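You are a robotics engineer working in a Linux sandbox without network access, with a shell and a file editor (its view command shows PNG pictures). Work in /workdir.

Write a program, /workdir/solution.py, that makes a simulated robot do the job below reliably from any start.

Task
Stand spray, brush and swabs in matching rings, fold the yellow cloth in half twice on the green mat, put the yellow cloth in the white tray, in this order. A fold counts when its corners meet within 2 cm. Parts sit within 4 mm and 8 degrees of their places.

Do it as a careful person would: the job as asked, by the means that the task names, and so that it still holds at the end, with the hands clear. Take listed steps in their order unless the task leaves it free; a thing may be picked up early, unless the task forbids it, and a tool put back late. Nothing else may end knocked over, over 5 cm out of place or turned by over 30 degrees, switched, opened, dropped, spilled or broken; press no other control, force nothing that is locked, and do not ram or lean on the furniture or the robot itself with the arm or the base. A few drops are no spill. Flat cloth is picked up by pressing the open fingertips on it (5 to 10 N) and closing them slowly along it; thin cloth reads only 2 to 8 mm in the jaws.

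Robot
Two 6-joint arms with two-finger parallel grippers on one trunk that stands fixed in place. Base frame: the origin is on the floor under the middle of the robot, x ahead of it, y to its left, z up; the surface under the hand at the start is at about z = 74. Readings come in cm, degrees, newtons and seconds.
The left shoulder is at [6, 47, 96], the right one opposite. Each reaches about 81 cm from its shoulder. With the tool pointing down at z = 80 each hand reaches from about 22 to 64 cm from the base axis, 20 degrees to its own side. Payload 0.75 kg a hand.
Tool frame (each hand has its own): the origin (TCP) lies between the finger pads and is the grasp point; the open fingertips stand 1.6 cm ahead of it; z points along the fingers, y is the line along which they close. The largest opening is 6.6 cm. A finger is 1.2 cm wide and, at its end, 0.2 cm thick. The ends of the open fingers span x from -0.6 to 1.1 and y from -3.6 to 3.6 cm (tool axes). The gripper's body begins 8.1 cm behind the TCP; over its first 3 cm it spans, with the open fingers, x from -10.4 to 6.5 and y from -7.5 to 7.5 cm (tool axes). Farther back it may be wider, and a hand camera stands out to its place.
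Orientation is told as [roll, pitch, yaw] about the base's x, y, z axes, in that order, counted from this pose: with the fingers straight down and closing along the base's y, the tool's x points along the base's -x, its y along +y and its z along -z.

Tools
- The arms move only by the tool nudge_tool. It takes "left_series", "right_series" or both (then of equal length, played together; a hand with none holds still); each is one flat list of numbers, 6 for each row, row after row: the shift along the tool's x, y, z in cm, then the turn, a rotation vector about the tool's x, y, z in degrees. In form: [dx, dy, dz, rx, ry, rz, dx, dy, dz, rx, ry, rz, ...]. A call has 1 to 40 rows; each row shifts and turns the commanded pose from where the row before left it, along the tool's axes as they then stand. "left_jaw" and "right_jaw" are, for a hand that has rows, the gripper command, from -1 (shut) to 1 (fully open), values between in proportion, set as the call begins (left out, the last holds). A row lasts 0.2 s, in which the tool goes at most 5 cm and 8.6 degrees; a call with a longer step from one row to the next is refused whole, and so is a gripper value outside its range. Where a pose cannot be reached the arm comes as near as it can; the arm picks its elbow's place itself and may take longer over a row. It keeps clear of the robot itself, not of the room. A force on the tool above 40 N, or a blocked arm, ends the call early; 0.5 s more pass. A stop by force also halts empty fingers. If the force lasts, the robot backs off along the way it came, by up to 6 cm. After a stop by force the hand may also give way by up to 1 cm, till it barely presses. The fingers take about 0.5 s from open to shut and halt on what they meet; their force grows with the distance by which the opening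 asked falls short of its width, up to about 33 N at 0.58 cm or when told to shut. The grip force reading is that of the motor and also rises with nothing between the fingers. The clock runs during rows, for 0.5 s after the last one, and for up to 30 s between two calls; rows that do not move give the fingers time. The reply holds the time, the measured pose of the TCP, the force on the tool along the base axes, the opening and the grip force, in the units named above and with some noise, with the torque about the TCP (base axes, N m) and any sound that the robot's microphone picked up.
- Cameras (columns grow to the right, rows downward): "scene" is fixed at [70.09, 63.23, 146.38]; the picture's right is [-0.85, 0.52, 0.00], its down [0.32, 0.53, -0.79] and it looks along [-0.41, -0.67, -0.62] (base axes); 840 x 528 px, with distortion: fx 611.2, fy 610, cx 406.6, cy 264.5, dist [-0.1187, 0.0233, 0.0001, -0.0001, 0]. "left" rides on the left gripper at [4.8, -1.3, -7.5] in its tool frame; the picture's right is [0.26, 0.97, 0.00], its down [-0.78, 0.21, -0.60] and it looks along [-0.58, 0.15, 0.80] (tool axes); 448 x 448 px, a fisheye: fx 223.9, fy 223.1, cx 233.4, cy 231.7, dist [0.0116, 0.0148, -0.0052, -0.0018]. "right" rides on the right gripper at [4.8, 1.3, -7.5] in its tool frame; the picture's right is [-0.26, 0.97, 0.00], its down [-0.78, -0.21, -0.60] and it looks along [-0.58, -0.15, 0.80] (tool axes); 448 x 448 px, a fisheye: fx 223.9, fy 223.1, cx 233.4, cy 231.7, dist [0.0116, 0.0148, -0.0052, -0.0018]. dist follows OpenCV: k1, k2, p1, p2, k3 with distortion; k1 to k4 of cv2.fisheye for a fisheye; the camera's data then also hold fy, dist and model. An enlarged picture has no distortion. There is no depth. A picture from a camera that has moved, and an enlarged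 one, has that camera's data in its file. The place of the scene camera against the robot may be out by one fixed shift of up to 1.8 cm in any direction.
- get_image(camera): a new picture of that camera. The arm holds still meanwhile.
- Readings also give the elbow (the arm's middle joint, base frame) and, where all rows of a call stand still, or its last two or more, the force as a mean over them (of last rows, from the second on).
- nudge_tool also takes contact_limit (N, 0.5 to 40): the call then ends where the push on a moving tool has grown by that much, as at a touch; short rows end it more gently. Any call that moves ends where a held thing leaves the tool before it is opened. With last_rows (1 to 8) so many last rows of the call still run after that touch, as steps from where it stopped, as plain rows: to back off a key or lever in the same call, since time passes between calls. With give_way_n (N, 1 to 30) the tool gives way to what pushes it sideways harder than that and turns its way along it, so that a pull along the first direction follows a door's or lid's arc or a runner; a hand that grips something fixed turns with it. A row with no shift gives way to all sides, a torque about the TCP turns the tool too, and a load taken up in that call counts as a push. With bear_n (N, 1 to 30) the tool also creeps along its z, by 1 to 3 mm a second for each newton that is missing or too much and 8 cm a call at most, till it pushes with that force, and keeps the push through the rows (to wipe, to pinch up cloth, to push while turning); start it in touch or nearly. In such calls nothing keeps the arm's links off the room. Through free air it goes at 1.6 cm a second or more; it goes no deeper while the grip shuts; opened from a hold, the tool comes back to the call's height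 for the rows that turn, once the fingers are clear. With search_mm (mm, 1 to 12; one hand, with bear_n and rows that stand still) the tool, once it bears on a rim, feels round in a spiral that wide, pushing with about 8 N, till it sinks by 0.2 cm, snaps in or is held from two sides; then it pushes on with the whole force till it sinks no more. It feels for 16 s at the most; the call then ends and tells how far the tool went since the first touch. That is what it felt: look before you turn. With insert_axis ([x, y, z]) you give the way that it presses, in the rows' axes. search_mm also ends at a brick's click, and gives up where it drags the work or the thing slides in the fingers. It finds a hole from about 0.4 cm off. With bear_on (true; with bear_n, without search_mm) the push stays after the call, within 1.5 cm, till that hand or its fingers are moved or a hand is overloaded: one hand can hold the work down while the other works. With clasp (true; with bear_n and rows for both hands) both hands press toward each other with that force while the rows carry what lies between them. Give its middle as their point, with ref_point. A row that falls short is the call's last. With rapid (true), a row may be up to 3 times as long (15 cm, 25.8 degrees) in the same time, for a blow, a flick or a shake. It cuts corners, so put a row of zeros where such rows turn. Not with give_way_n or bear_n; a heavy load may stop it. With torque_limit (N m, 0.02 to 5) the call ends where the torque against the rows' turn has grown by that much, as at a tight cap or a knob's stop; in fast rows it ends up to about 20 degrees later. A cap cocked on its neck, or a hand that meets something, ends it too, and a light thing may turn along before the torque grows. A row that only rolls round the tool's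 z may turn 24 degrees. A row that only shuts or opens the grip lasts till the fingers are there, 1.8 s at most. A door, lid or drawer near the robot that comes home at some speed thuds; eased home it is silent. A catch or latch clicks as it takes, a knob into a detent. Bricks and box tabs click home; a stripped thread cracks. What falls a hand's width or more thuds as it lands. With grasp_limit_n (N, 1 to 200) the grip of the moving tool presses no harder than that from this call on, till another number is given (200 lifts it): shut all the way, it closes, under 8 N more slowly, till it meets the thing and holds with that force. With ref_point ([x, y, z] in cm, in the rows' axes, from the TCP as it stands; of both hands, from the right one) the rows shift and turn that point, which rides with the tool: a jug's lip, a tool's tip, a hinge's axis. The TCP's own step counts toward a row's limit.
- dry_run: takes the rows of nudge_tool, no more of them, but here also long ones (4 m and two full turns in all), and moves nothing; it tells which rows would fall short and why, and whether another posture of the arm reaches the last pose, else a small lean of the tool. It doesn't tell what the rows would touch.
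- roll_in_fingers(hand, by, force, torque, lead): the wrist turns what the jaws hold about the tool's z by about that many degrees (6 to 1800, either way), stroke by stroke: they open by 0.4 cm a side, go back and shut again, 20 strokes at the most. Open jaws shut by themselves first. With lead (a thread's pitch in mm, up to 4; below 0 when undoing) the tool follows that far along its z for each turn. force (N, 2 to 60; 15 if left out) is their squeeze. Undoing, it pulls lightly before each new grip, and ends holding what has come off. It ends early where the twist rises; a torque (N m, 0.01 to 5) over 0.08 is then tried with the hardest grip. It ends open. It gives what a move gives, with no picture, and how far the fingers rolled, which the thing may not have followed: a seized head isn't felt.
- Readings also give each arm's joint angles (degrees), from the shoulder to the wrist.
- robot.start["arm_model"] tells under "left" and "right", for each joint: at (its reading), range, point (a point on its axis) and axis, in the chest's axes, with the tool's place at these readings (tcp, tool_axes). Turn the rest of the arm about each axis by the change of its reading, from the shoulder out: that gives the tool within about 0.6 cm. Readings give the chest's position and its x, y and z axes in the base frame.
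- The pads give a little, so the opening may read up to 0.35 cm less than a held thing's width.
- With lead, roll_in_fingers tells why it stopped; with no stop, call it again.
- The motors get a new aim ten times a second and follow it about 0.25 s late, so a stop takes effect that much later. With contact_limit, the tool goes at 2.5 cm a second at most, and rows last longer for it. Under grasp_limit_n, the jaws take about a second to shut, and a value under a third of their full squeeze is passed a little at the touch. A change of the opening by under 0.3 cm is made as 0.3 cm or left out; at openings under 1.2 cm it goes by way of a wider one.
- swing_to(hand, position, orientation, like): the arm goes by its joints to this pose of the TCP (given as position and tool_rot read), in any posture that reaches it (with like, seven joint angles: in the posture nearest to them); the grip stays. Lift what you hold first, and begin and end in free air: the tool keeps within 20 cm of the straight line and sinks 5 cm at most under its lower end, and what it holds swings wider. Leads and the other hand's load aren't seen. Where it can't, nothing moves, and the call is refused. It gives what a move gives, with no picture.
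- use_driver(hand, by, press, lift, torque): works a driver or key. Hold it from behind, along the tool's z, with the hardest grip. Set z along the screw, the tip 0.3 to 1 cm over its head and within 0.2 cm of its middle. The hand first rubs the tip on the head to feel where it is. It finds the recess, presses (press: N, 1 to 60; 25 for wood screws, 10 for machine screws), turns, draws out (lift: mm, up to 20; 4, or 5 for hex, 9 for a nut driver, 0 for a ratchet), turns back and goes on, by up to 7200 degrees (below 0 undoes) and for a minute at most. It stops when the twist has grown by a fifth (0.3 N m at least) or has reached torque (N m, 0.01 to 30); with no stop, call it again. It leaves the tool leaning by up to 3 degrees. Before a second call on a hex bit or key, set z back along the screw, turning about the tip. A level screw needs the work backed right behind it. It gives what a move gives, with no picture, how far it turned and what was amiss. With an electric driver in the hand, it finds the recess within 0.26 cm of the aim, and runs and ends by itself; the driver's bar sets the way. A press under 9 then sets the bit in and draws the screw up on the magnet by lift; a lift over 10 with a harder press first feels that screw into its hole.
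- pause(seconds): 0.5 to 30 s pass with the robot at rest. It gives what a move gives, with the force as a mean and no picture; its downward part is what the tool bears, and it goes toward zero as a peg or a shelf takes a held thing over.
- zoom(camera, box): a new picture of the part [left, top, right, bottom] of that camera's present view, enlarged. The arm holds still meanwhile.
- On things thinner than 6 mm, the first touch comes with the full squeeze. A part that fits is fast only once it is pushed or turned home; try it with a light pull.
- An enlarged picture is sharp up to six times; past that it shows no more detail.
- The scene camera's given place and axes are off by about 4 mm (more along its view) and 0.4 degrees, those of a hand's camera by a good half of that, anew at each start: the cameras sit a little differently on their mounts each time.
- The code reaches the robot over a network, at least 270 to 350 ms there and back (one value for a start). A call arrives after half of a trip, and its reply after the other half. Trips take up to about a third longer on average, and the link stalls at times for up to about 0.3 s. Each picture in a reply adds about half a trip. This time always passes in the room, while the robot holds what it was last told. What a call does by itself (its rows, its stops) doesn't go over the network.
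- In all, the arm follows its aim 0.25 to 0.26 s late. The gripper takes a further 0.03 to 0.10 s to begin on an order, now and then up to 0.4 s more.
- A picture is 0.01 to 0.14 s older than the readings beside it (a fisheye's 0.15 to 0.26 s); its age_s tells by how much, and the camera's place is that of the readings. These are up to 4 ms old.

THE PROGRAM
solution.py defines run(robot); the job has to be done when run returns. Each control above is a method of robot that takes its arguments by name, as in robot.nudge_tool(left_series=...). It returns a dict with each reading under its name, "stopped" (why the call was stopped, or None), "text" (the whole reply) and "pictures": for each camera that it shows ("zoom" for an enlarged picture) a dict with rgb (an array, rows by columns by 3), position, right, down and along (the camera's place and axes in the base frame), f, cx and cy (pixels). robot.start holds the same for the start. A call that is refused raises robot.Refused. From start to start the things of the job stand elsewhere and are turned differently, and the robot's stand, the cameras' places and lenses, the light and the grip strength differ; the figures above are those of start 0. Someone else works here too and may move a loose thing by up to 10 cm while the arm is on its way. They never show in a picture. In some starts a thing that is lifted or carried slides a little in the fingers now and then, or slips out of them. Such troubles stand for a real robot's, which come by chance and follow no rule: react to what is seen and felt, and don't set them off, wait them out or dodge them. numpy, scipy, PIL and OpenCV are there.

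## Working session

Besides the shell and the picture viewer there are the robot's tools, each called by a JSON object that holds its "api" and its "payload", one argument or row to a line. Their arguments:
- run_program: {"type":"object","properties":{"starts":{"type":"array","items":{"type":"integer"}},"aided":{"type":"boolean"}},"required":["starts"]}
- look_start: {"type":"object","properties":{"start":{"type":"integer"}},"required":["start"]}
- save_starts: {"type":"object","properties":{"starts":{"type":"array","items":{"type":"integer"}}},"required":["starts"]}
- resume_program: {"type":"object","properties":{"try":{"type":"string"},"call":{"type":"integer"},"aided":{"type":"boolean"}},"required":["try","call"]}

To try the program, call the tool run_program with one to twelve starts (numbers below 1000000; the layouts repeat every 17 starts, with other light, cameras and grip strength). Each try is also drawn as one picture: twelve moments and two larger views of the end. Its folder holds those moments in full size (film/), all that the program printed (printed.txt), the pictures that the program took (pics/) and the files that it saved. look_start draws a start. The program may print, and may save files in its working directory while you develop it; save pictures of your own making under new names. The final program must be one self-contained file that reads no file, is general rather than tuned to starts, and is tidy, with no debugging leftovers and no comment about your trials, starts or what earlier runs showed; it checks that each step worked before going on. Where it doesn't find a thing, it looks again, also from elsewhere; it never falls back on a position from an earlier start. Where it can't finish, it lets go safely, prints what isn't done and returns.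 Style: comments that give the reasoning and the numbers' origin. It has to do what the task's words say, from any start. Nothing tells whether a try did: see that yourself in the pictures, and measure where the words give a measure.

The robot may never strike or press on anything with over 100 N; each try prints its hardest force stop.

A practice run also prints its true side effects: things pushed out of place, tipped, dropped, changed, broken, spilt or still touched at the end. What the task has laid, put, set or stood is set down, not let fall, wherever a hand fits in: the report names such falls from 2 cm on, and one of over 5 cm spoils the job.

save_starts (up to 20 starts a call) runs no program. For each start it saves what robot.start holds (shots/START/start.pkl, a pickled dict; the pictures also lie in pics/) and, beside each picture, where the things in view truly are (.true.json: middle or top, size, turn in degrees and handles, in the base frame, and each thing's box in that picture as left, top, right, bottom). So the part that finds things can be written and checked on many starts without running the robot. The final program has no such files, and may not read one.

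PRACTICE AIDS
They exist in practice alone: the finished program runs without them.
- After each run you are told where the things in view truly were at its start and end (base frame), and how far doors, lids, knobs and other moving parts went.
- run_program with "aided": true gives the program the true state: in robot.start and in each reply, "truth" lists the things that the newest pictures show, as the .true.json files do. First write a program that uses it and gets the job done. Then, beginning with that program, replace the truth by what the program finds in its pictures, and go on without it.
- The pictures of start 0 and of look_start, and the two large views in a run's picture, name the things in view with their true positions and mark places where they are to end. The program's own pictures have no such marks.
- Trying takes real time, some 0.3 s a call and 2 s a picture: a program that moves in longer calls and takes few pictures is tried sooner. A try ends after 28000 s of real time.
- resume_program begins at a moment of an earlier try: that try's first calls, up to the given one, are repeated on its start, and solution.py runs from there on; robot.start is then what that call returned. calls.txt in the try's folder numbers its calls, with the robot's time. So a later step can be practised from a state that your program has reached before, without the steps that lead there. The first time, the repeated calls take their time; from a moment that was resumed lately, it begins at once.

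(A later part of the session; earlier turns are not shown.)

```bash
cd /workdir/src; cat d_solids.py c_mat.py
```

```text
# ---------------------------------------------------------------- round things and their rings

class Item:
    """A round thing that goes into the ring of its colour. All sizes are measured on the things."""

    def __init__(self, name, colour, radius, body, crown, height, grip, slot):
        self.name, self.colour = name, colour
        self.radius, self.body = radius, body       # the coloured cylinder
        self.crown, self.height = crown, height     # radius and top of the cap, bristles or swab heads
        self.grip = grip                            # where the fingers take it, from its foot
        self.slot = slot                            # its ring's place, left of the middle ring
        self.bore, self.rim = radius + 0.075, radius + 0.405

    def outline(self, foot, axis, eye):
        """The edges of the coloured cylinder: (colour, points, outward normals)."""
        edge = limb(foot, axis, self.radius, eye)
        bevel = 0.15
        foot_seen = (eye - foot) @ axis < 0
        span = (edge, 360 - edge) if foot_seen else (-edge, edge)
        points, normals = arc(foot + axis * bevel, axis, self.radius - bevel, eye, *span, 18)
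        return [(self.colour, *flanks(foot, axis, self.radius, 0.3, self.body - 0.3, eye, 16)),
                (self.colour, points + bevel * normals, normals)]

    def outline_over_ring(self, foot, eye):
        return [(self.colour, *flanks(foot, UP, self.radius, RING_HEIGHT + 0.6, self.body - 0.2, eye, 12))]

    def ring_outline(self, foot, eye, filled=False):
        """The ring against the tray, and its lit top face against its shaded walls."""
        edge, top = limb(foot, UP, self.rim, eye), foot + UP * RING_HEIGHT
        near = [(self.colour, *flanks(foot, UP, self.rim, 0.3, RING_HEIGHT - 0.3, eye, 7)),
                (self.colour, *arc(foot, UP, self.rim, eye, -edge, edge, 16)),
                ("white", *arc(top, UP, self.rim, eye, -edge, edge, 16))]
        if filled:
            return near + self.outline_over_ring(foot, eye)
        bore, outward = arc(top, UP, self.bore, eye, 0, 350, 36)
        return near + [(self.colour, *arc(top, UP, self.rim, eye, edge, 360 - edge, 16)), ("white", bore, -outward)]

    def surface(self, foot, axis):
        return np.r_[tube(foot, axis, self.radius, 0, self.body), tube(foot, axis, self.crown, self.body, self.height)]


# The grip leaves the fingertips over the ring when the thing is home, and lies over its centre of mass.
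ITEMS = (Item("spray", "blue", 1.6, 7.8, 1.0, 11.2, 6.0, 6.6),
         Item("brush", "red", 1.1, 5.3, 0.95, 8.5, 4.9, 0.0),
         Item("swabs", "black", 1.4, 6.7, 1.25, 8.0, 5.2, -6.2))
RING_HEIGHT = 3.0
TRAY_FLOOR = TABLE + 0.4
TRAY_SIZE = np.array([26.0, 20.6])
RINGS_FROM_MIDDLE = 10.1        # along the tray, from its middle to the row of rings
WELL_FROM_MIDDLE = -2.7         # and to the middle of the 19.8 cm square well for the cloth


def limb(foot, axis, radius, eye):
    """The angle, from the side that faces the eye, at which a cylinder turns out of sight."""
    return np.degrees(np.arccos(min(radius / length(np.cross(eye - foot, axis)), 0.99)))


def spokes(axis, first, angles):
    angles = np.radians(angles)[:, None]
    return np.cos(angles) * first + np.sin(angles) * np.cross(axis, first)


def arc(middle, axis, radius, eye, start, end, count):
    """Points of a circle, with the outward normals of the planes in which the eye sees it there."""
    radial = spokes(axis, across(axis, eye - middle), np.linspace(start, end, count))
    points = middle + radius * radial
    normals = unit(np.cross(np.cross(axis, radial), points - eye))
    return points, normals * np.sign((normals * radial).sum(1))[:, None]


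def flanks(foot, axis, radius, low, high, eye, count):
    edge = limb(foot, axis, radius, eye)
    normals = np.repeat(spokes(axis, across(axis, eye - foot), [-edge, edge]), count, 0)
    return foot + radius * normals + np.tile(np.linspace(low, high, count), 2)[:, None] * axis, normals


def tube(foot, axis, radius, low, high):
    radial = spokes(axis, across(axis, np.array([0.48, 0.6, 0.64])), np.arange(0, 360, 30))
    levels = np.linspace(low, high, int((high - low) / 0.7) + 2)
    return (foot + radius * radial + levels[:, None, None] * axis).reshape(-1, 3)


# Weights on red, green and blue that make the step from a grey ground to each colour about 1, once it is
# divided by the brightness. "white" is for a lit face beside a shaded one.
TINTS = {"blue": np.array([-3.0, 0, 3.0]), "red": np.array([2.2, -2.2, 0]), "black": -np.ones(3), "white": np.ones(3)}


def brightness(colours):
    return colours.sum(-1) + 40   # the 40 keeps the grain of dark pixels down


def tint(colours, colour):
    return -np.log(brightness(colours)) if colour == "black" else colours @ TINTS[colour] / brightness(colours)


def contrast(views, outline):
    """How well an outline that may be 3 mm off parts its colour from the ground: 0 to about 1."""
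    total, count = 0.0, 10.0   # an outline that is hardly seen gets no high mark
    for view in views:
        for colour, points, normals in outline(view.eye):
            if colour != "white":
                inside, outside = view.colours(points - 0.35 * normals), view.colours(points + 0.35 * normals)
                step = tint(inside, colour) - tint(outside, colour)
                seen = view.shows(points + 0.35 * normals)
                total += np.clip(step / 0.5, -0.5, 1)[seen].sum()
                count += seen.sum()
    return total / count


def coloured(views, colour, points):
    """Which points show a colour in some view."""
    found = np.zeros(points.shape[:-1], bool)
    for view in views:
        colours = view.colours(points)
        if colour == "black":   # no hue to go by: it is what is much darker than most of the picture
            match = brightness(colours) < 0.58 * np.median(brightness(view.smooth[view.blocked == 0]))
        else:
            match = tint(colours, colour) > 0.5
        found |= match & view.shows(points)
    return found


def table_grid(middle, half, step):
    steps = np.arange(-half, half + 1e-6, step)
    return at_height(middle, TABLE) + np.stack(np.meshgrid(steps, steps, [0.0]), -1).reshape(-1, 3)


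def nearest_edges(view, colour, points, normals, reach):
    """How far along its normal each point's edge lies, whether there is one, and the picture's grain in cm."""
    pixel = length(points - view.eye).mean() / view.f[0]
    half, span = max(1.2 * pixel, reach / 8), max(reach, 2.5 * pixel)
    offsets = np.linspace(-span, span, 25)
    inside, outside = (view.colours(points[:, None] + (offsets + side * half)[:, None] * normals[:, None])
                       for side in (-1, 1))
    # From afar only a step toward the right colour counts. Close by, any sharp step does: gloss washes
    # the colour out at a cylinder's sides, and a thing in its ring has the same colour on both.
    steps = (inside - outside) @ TINTS[colour] if reach > 0.2 else 2.5 * length(inside - outside)
    steps /= brightness(inside.mean(1))[:, None]
    peak = np.argmax(steps * (1 - 0.35 * (offsets / span) ** 2), 1)
    height = steps[np.arange(len(points)), peak]
    mass = np.clip(steps - 0.6 * height[:, None], 0, None) + 1e-9
    mass *= np.abs(offsets - offsets[peak][:, None]) < 1.5 * half
    return mass @ offsets / mass.sum(1), (height > 0.1) & (peak > 0) & (peak < 24), pixel


def fit_edges(views, outline, spread, reach=1.0):
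    """Least squares fit of outline(x, view) to the edges in some views, from x = 0 give or take `spread`.

    Returns x and the share of the visible outline that then lies on an edge.
    """
    x, prior = np.zeros(len(spread)), np.diag(np.array(spread, float) ** -2)
    for limit in np.r_[np.geomspace(reach, 0.15, 5), 0.1, 0.1]:
        slopes, misses, weights, fits = [], [], [], []
        for view in views:
            varied = [outline(x + 1e-3 * step, view) for step in np.eye(len(x))]
            for part, (colour, points, normals) in enumerate(outline(x, view)):
                miss, found, pixel = nearest_edges(view, colour, points, normals, limit)
                seen = view.shows(points)
                noise = np.hypot(0.8 * pixel, 0.015)
                scale = max(limit / 4, noise)
                slopes.append(np.stack([((other[part][1] - points) * normals).sum(1) / 1e-3 for other in varied], 1))
                misses.append(miss)
                weights.append((found & seen) / (1 + (miss / scale) ** 2) ** 2 / noise ** 2)
                fits.append((found & (np.abs(miss) < 1.5 * scale))[seen])
                LOG.edges(view, points, seen, found & (np.abs(miss) < 1.5 * scale), limit == reach and part == 0 and view is views[0])  # dbg
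        slopes, misses, weights, fits = map(np.concatenate, (slopes, misses, weights, fits))
        x = x + np.linalg.solve(slopes.T * weights @ slopes + prior, slopes.T @ (weights * misses) - prior @ x)
    LOG.draw(slopes.T * weights @ slopes + prior)  # dbg
    return x, fits.sum() / max(len(fits), 20)


def fit_item(views, item, foot, axis, spread, lean, reach=1.0):
    """An item's foot and axis near a guess, and how well they fit. It leans about the place of the grip."""
    first = across(axis, np.array([0.48, 0.6, 0.64]))
    sideways = np.array([first, np.cross(axis, first)])

    def place(x):
        leant = unit(axis + np.radians(x[3:]) @ sideways)
        return foot + x[:3] + item.grip * (axis - leant), leant

    x, fit = fit_edges(views, lambda x, view: item.outline(*place(x), view.eye), [*spread, lean, lean], reach)
    return *place(x), fit


class Tray:
    """The tray, placed by the foot of its middle ring and the bearing from its well to its rings."""

    def __init__(self, foot, yaw, filled):
        self.foot, self.yaw, self.filled = foot, yaw, filled   # filled: the items that stand in it
        self.middle = foot - heading(yaw) * RINGS_FROM_MIDDLE
        self.well = self.middle + heading(yaw) * WELL_FROM_MIDDLE

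    def ring(self, item):
        return self.foot + heading(self.yaw + 90) * item.slot

    def holds(self, points, margin=0.0):
        local = (points - self.middle) @ turn(UP * self.yaw)
        return (np.abs(local[..., :2]) < TRAY_SIZE / 2 + margin).all(-1)

    def surface(self):
        return np.concatenate([tube(self.ring(item), UP, item.rim, 2, RING_HEIGHT) for item in ITEMS]
                              + [item.surface(self.ring(item), UP) for item in self.filled])

    def outline(self, eye):
        return [part for item in ITEMS for part in item.ring_outline(self.ring(item), eye, item in self.filled)]

    def fitted(self, views, reach=0.8):
        def varied(x):
            return Tray(self.foot + x[:3], self.yaw + x[3], self.filled)

        x, fit = fit_edges(views, lambda x, view: varied(x).outline(view.eye), [1.0, 1.0, 0.3, 4.0], reach)
        return varied(x), fit


def find_tray(views, grid, filled):
    """The tray from its blue and its red ring, which nothing else matches as a pair; or None."""
    def best_rings(item):
        feet = grid + UP * (TRAY_FLOOR - TABLE)
        wall = tube(np.zeros(3), UP, (item.bore + item.rim) / 2, RING_HEIGHT, RING_HEIGHT)[:12]
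        feet = feet[coloured(views, item.colour, feet + UP * 2.2)]
        feet = feet[coloured(views, item.colour, feet[:, None] + wall).mean(1) > 0.4]
        marks = [contrast(views, lambda eye: item.ring_outline(foot, eye, item in filled)) for foot in feet]
        return feet[np.argsort(marks)[::-1][:25]]

    blue, red = ITEMS[:2]
    reds, blues = best_rings(red), best_rings(blue)
    trays = [Tray(r, bearing(b - r) - 90, filled) for r in reds for b in blues
             if abs(length(b - r) - blue.slot) < 0.4]
    marks = [contrast(views, tray.outline) for tray in trays]
    P('tray marks', len(reds), len(blues), len(trays), np.max(marks, initial=0))  # dbg
    return trays[np.argmax(marks)] if trays and max(marks) > 0.3 else None


def find_standing(views, item, grid):
    """The best place on the grid for an upright item, and its mark."""
    feet = grid[coloured(views, item.colour, grid + UP * 1.5)]
    feet = feet[coloured(views, item.colour, feet[:, None] + np.outer([0.3, 3.0, item.body - 0.6], UP)).sum(1) >= 2]
    marks = [contrast(views, lambda eye: item.outline(foot, UP, eye)) for foot in feet]
    return (feet[np.argmax(marks)], max(marks)) if marks else (None, 0.0)


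# ---------------------------------------------------------------- room for the gripper

# Lower and upper corners in the tool frame: the fingers' rail, the wrist, and the housing and the
# camera that stand out on either side (the camera is taken on both sides of the middle).
GRIPPER_BOXES = np.array([[[-3.2, -7.7, -12.0], [3.2, 7.7, -8.1]], [[-4.0, -4.0, -24.0], [4.0, 4.0, -12.0]],
                          [[-10.8, -2.6, -14.0], [-3.0, 2.6, -8.1]], [[3.0, -2.8, -10.0], [6.5, 2.8, -6.5]]])


def clearance(pose, opening, points):
    """The least distance from the gripper to some points."""
    local = (points - pose[0]) @ pose[1]
    x, y, z = np.abs(local[:, 0]), np.abs(local[:, 1]) - opening / 2, local[:, 2]
    width = np.clip((TIP - z) / 5.1, 0, 1)   # the wedge of finger_corners
    beyond = np.c_[x - 0.6 - 2.1 * width, np.maximum(-y, y - 0.3 - 2.4 * width), np.maximum(z - TIP, -8.1 - z)]
    boxes = np.maximum(GRIPPER_BOXES[:, :1] - local, local - GRIPPER_BOXES[:, 1:])
    outside = np.concatenate([beyond[None], boxes])
    return (length(np.maximum(outside, 0)) + np.minimum(outside.max(-1), 0)).min()


def backed(pose, distance):
    return pose[0] - distance * pose[1][:, 2], pose[1]


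def raised(pose, height):
    return pose[0] + UP * height, pose[1]


# ---------------------------------------------------------------- the mat as a landmark

def border(view, matches, weights):
    """The border of one colour's area to a fraction of a pixel: pixels, outward normals, colours within and beyond.

    The weights on red, green and blue make a measure that is high on that colour and low on its neighbours.
    """
    area = matches(cv2.GaussianBlur(view.rgb, (0, 0), 1.0)).astype(np.uint8)
    area = cv2.morphologyEx(area, cv2.MORPH_OPEN, np.ones((3, 3), np.uint8))
    contours = [c[:, 0] for c in cv2.findContours(area, cv2.RETR_LIST, cv2.CHAIN_APPROX_NONE)[0] if len(c) > 30]
    pixels = np.concatenate(contours + [np.zeros((1, 2))])[::2]
    soft = cv2.GaussianBlur(area.astype(np.float32), (0, 0), 2)
    normals = -unit(view.sample(np.dstack([cv2.Sobel(soft, -1, 1, 0), cv2.Sobel(soft, -1, 0, 1)]), pixels))
    steps = np.linspace(-2.5, 3.5, 13)
    profile = view.sample(view.smooth, pixels[:, None] + steps[:, None] * normals[:, None])
    # The edge lies where the measure has fallen half way: the area under its normalised profile.
    chroma = profile @ weights
    high, low = chroma[:, :2].mean(1), chroma[:, -2:].mean(1)
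    share = np.clip((chroma - low[:, None]) / np.maximum(high - low, 1)[:, None], 0, 1)
    offset = steps[0] + (share[:, 1:] + share[:, :-1]).sum(1) * (steps[1] - steps[0]) / 2
    keep = (high - low > 0.55 * high) & ((pixels > 5) & (pixels < view.size - 6)).all(1)
    return ((pixels + offset[:, None] * normals)[keep], normals[keep],
            profile[keep, :2].mean(1), profile[keep, -2:].mean(1))


def mat_border(view):
    """Where the green meets the grey table. A darker neighbour is a finger or an arm in front of the mat."""
    pixels, normals, within, beyond = border(view, is_green, np.array([-1.0, 1.0, 0.0]))
    keep = (beyond.max(1) > 0.7 * within.max(1)) & (hsv(beyond)[1] < 0.25)
    return pixels[keep], normals[keep]


def on_level(view, pixels, normals, z):
    """Border pixels and their normals, laid on a level."""
    points = view.on_level(pixels, z)
    return points, unit(np.cross(UP, view.on_level(pixels + normals[:, ::-1] * [-1, 1], z) - points))


class Mat:
    def __init__(self, middle, yaw):
        self.middle, self.yaw = at_height(middle, MAT_TOP), yaw

    def outline(self):
        steps = np.arange(-MAT_SIZE / 2, MAT_SIZE / 2, 0.1)[:, None]
        normals = [heading(self.yaw + 90 * k) for k in range(4)]
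        points = [self.middle + n * MAT_SIZE / 2 + steps * np.cross(UP, n) for n in normals]
        return np.concatenate(points), np.repeat(normals, len(steps), 0)

    def holds(self, points, margin=0.0):
        local = (points - self.middle) @ turn(UP * self.yaw)
        return np.abs(local[..., :2]).max(-1) < MAT_SIZE / 2 + margin


def find_mat(view):
    """The square of the mat's size on which most of the green border lies, or None."""
    points, normals = on_level(view, *mat_border(view), MAT_TOP)
    near = length(points[:, :2]) < 110   # no farther than the arms could work
    points, normals = points[near], normals[near]
    best, most = None, 60
    for yaw in np.arange(-45, 45, 0.5):
        middle, support = np.zeros(3), []
        for axis in (heading(yaw), heading(yaw + 90)):
            facing = normals @ axis
            votes = (points @ axis - np.sign(facing) * MAT_SIZE / 2)[np.abs(facing) > 0.95]
            if len(votes) < 15:
                break
            # Opposite edges may disagree by 1 cm, as the camera's given height is off by up to 2 cm.
            apart = np.abs(votes[:, None] - votes)
            agree = votes[apart[np.argmax((apart < 1.5).sum(1))] < 1.5]
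            middle += axis * agree.mean()
            support.append(np.exp(-(apart / 0.3) ** 2).sum() ** 0.5)
        if len(support) == 2 and sum(support) > most:
            best, most = Mat(middle, yaw), sum(support)
    return best


def register(view, mat, about, spread):
    """The shift and turn (about a point) that lay the mat's border in a view on its known outline.

    spread: how far the camera may be off, in cm and degrees. Also returns the number of points that fit.
    """
    pixels, normals = mat_border(view)
    rays, outward = view.rays(pixels), view.rays(pixels + normals)
    rays, outward = rays[rays[:, 2] < -0.15], outward[rays[:, 2] < -0.15]
    if len(rays) < 30:
        return np.zeros(3), np.eye(3), 0
    points, lines = mat.outline()
    tree, prior, error = cKDTree(points), np.diag(np.repeat(spread, 3) ** -2.0), np.zeros(6)
    # Each round trusts only points within so many pixels of their line: wide first, then narrow.
    for scale in (25, 15, 10, 6, 4, 2.5, 1.5, 1, 1, 1):
        rotation = turn(error[3:])
        arm = rotation @ (view.eye - about)
        eye, ray, beside = about + arm + error[:3], rays @ rotation.T, outward @ rotation.T
        slant = np.maximum(-ray[:, 2], 0.03)
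        apart, nearest = tree.query(eye + ray * ((eye[2] - MAT_TOP) / slant)[:, None])
        sight, normal = points[nearest] - eye, lines[nearest]
        # The miss is the ray's angle to the plane through the eye and the outline's tangent.
        plane = unit(np.cross(np.cross(UP, normal), sight))
        plane *= np.sign((plane * normal).sum(1))[:, None]
        distance = length(sight)[:, None]
        miss = (plane * ray).sum(1) * view.f[0]
        slopes = view.f[0] * np.c_[plane / distance, np.radians(np.cross(ray, plane) + np.cross(arm, plane) / distance)]
        same_side = (unit(beside - ray) * plane).sum(1) > 0.7
        close = apart < 3 * scale * distance[:, 0] / view.f[0] / slant + 0.1
        weights = same_side * close / (1 + (miss / scale) ** 2) ** 2
        weighted = slopes.T * weights / (2 * scale) ** 2
        error -= np.linalg.solve(weighted @ slopes + prior, weighted @ miss + prior @ error)
    return error[:3], turn(error[3:]), int((weights > 0.25).sum())
```

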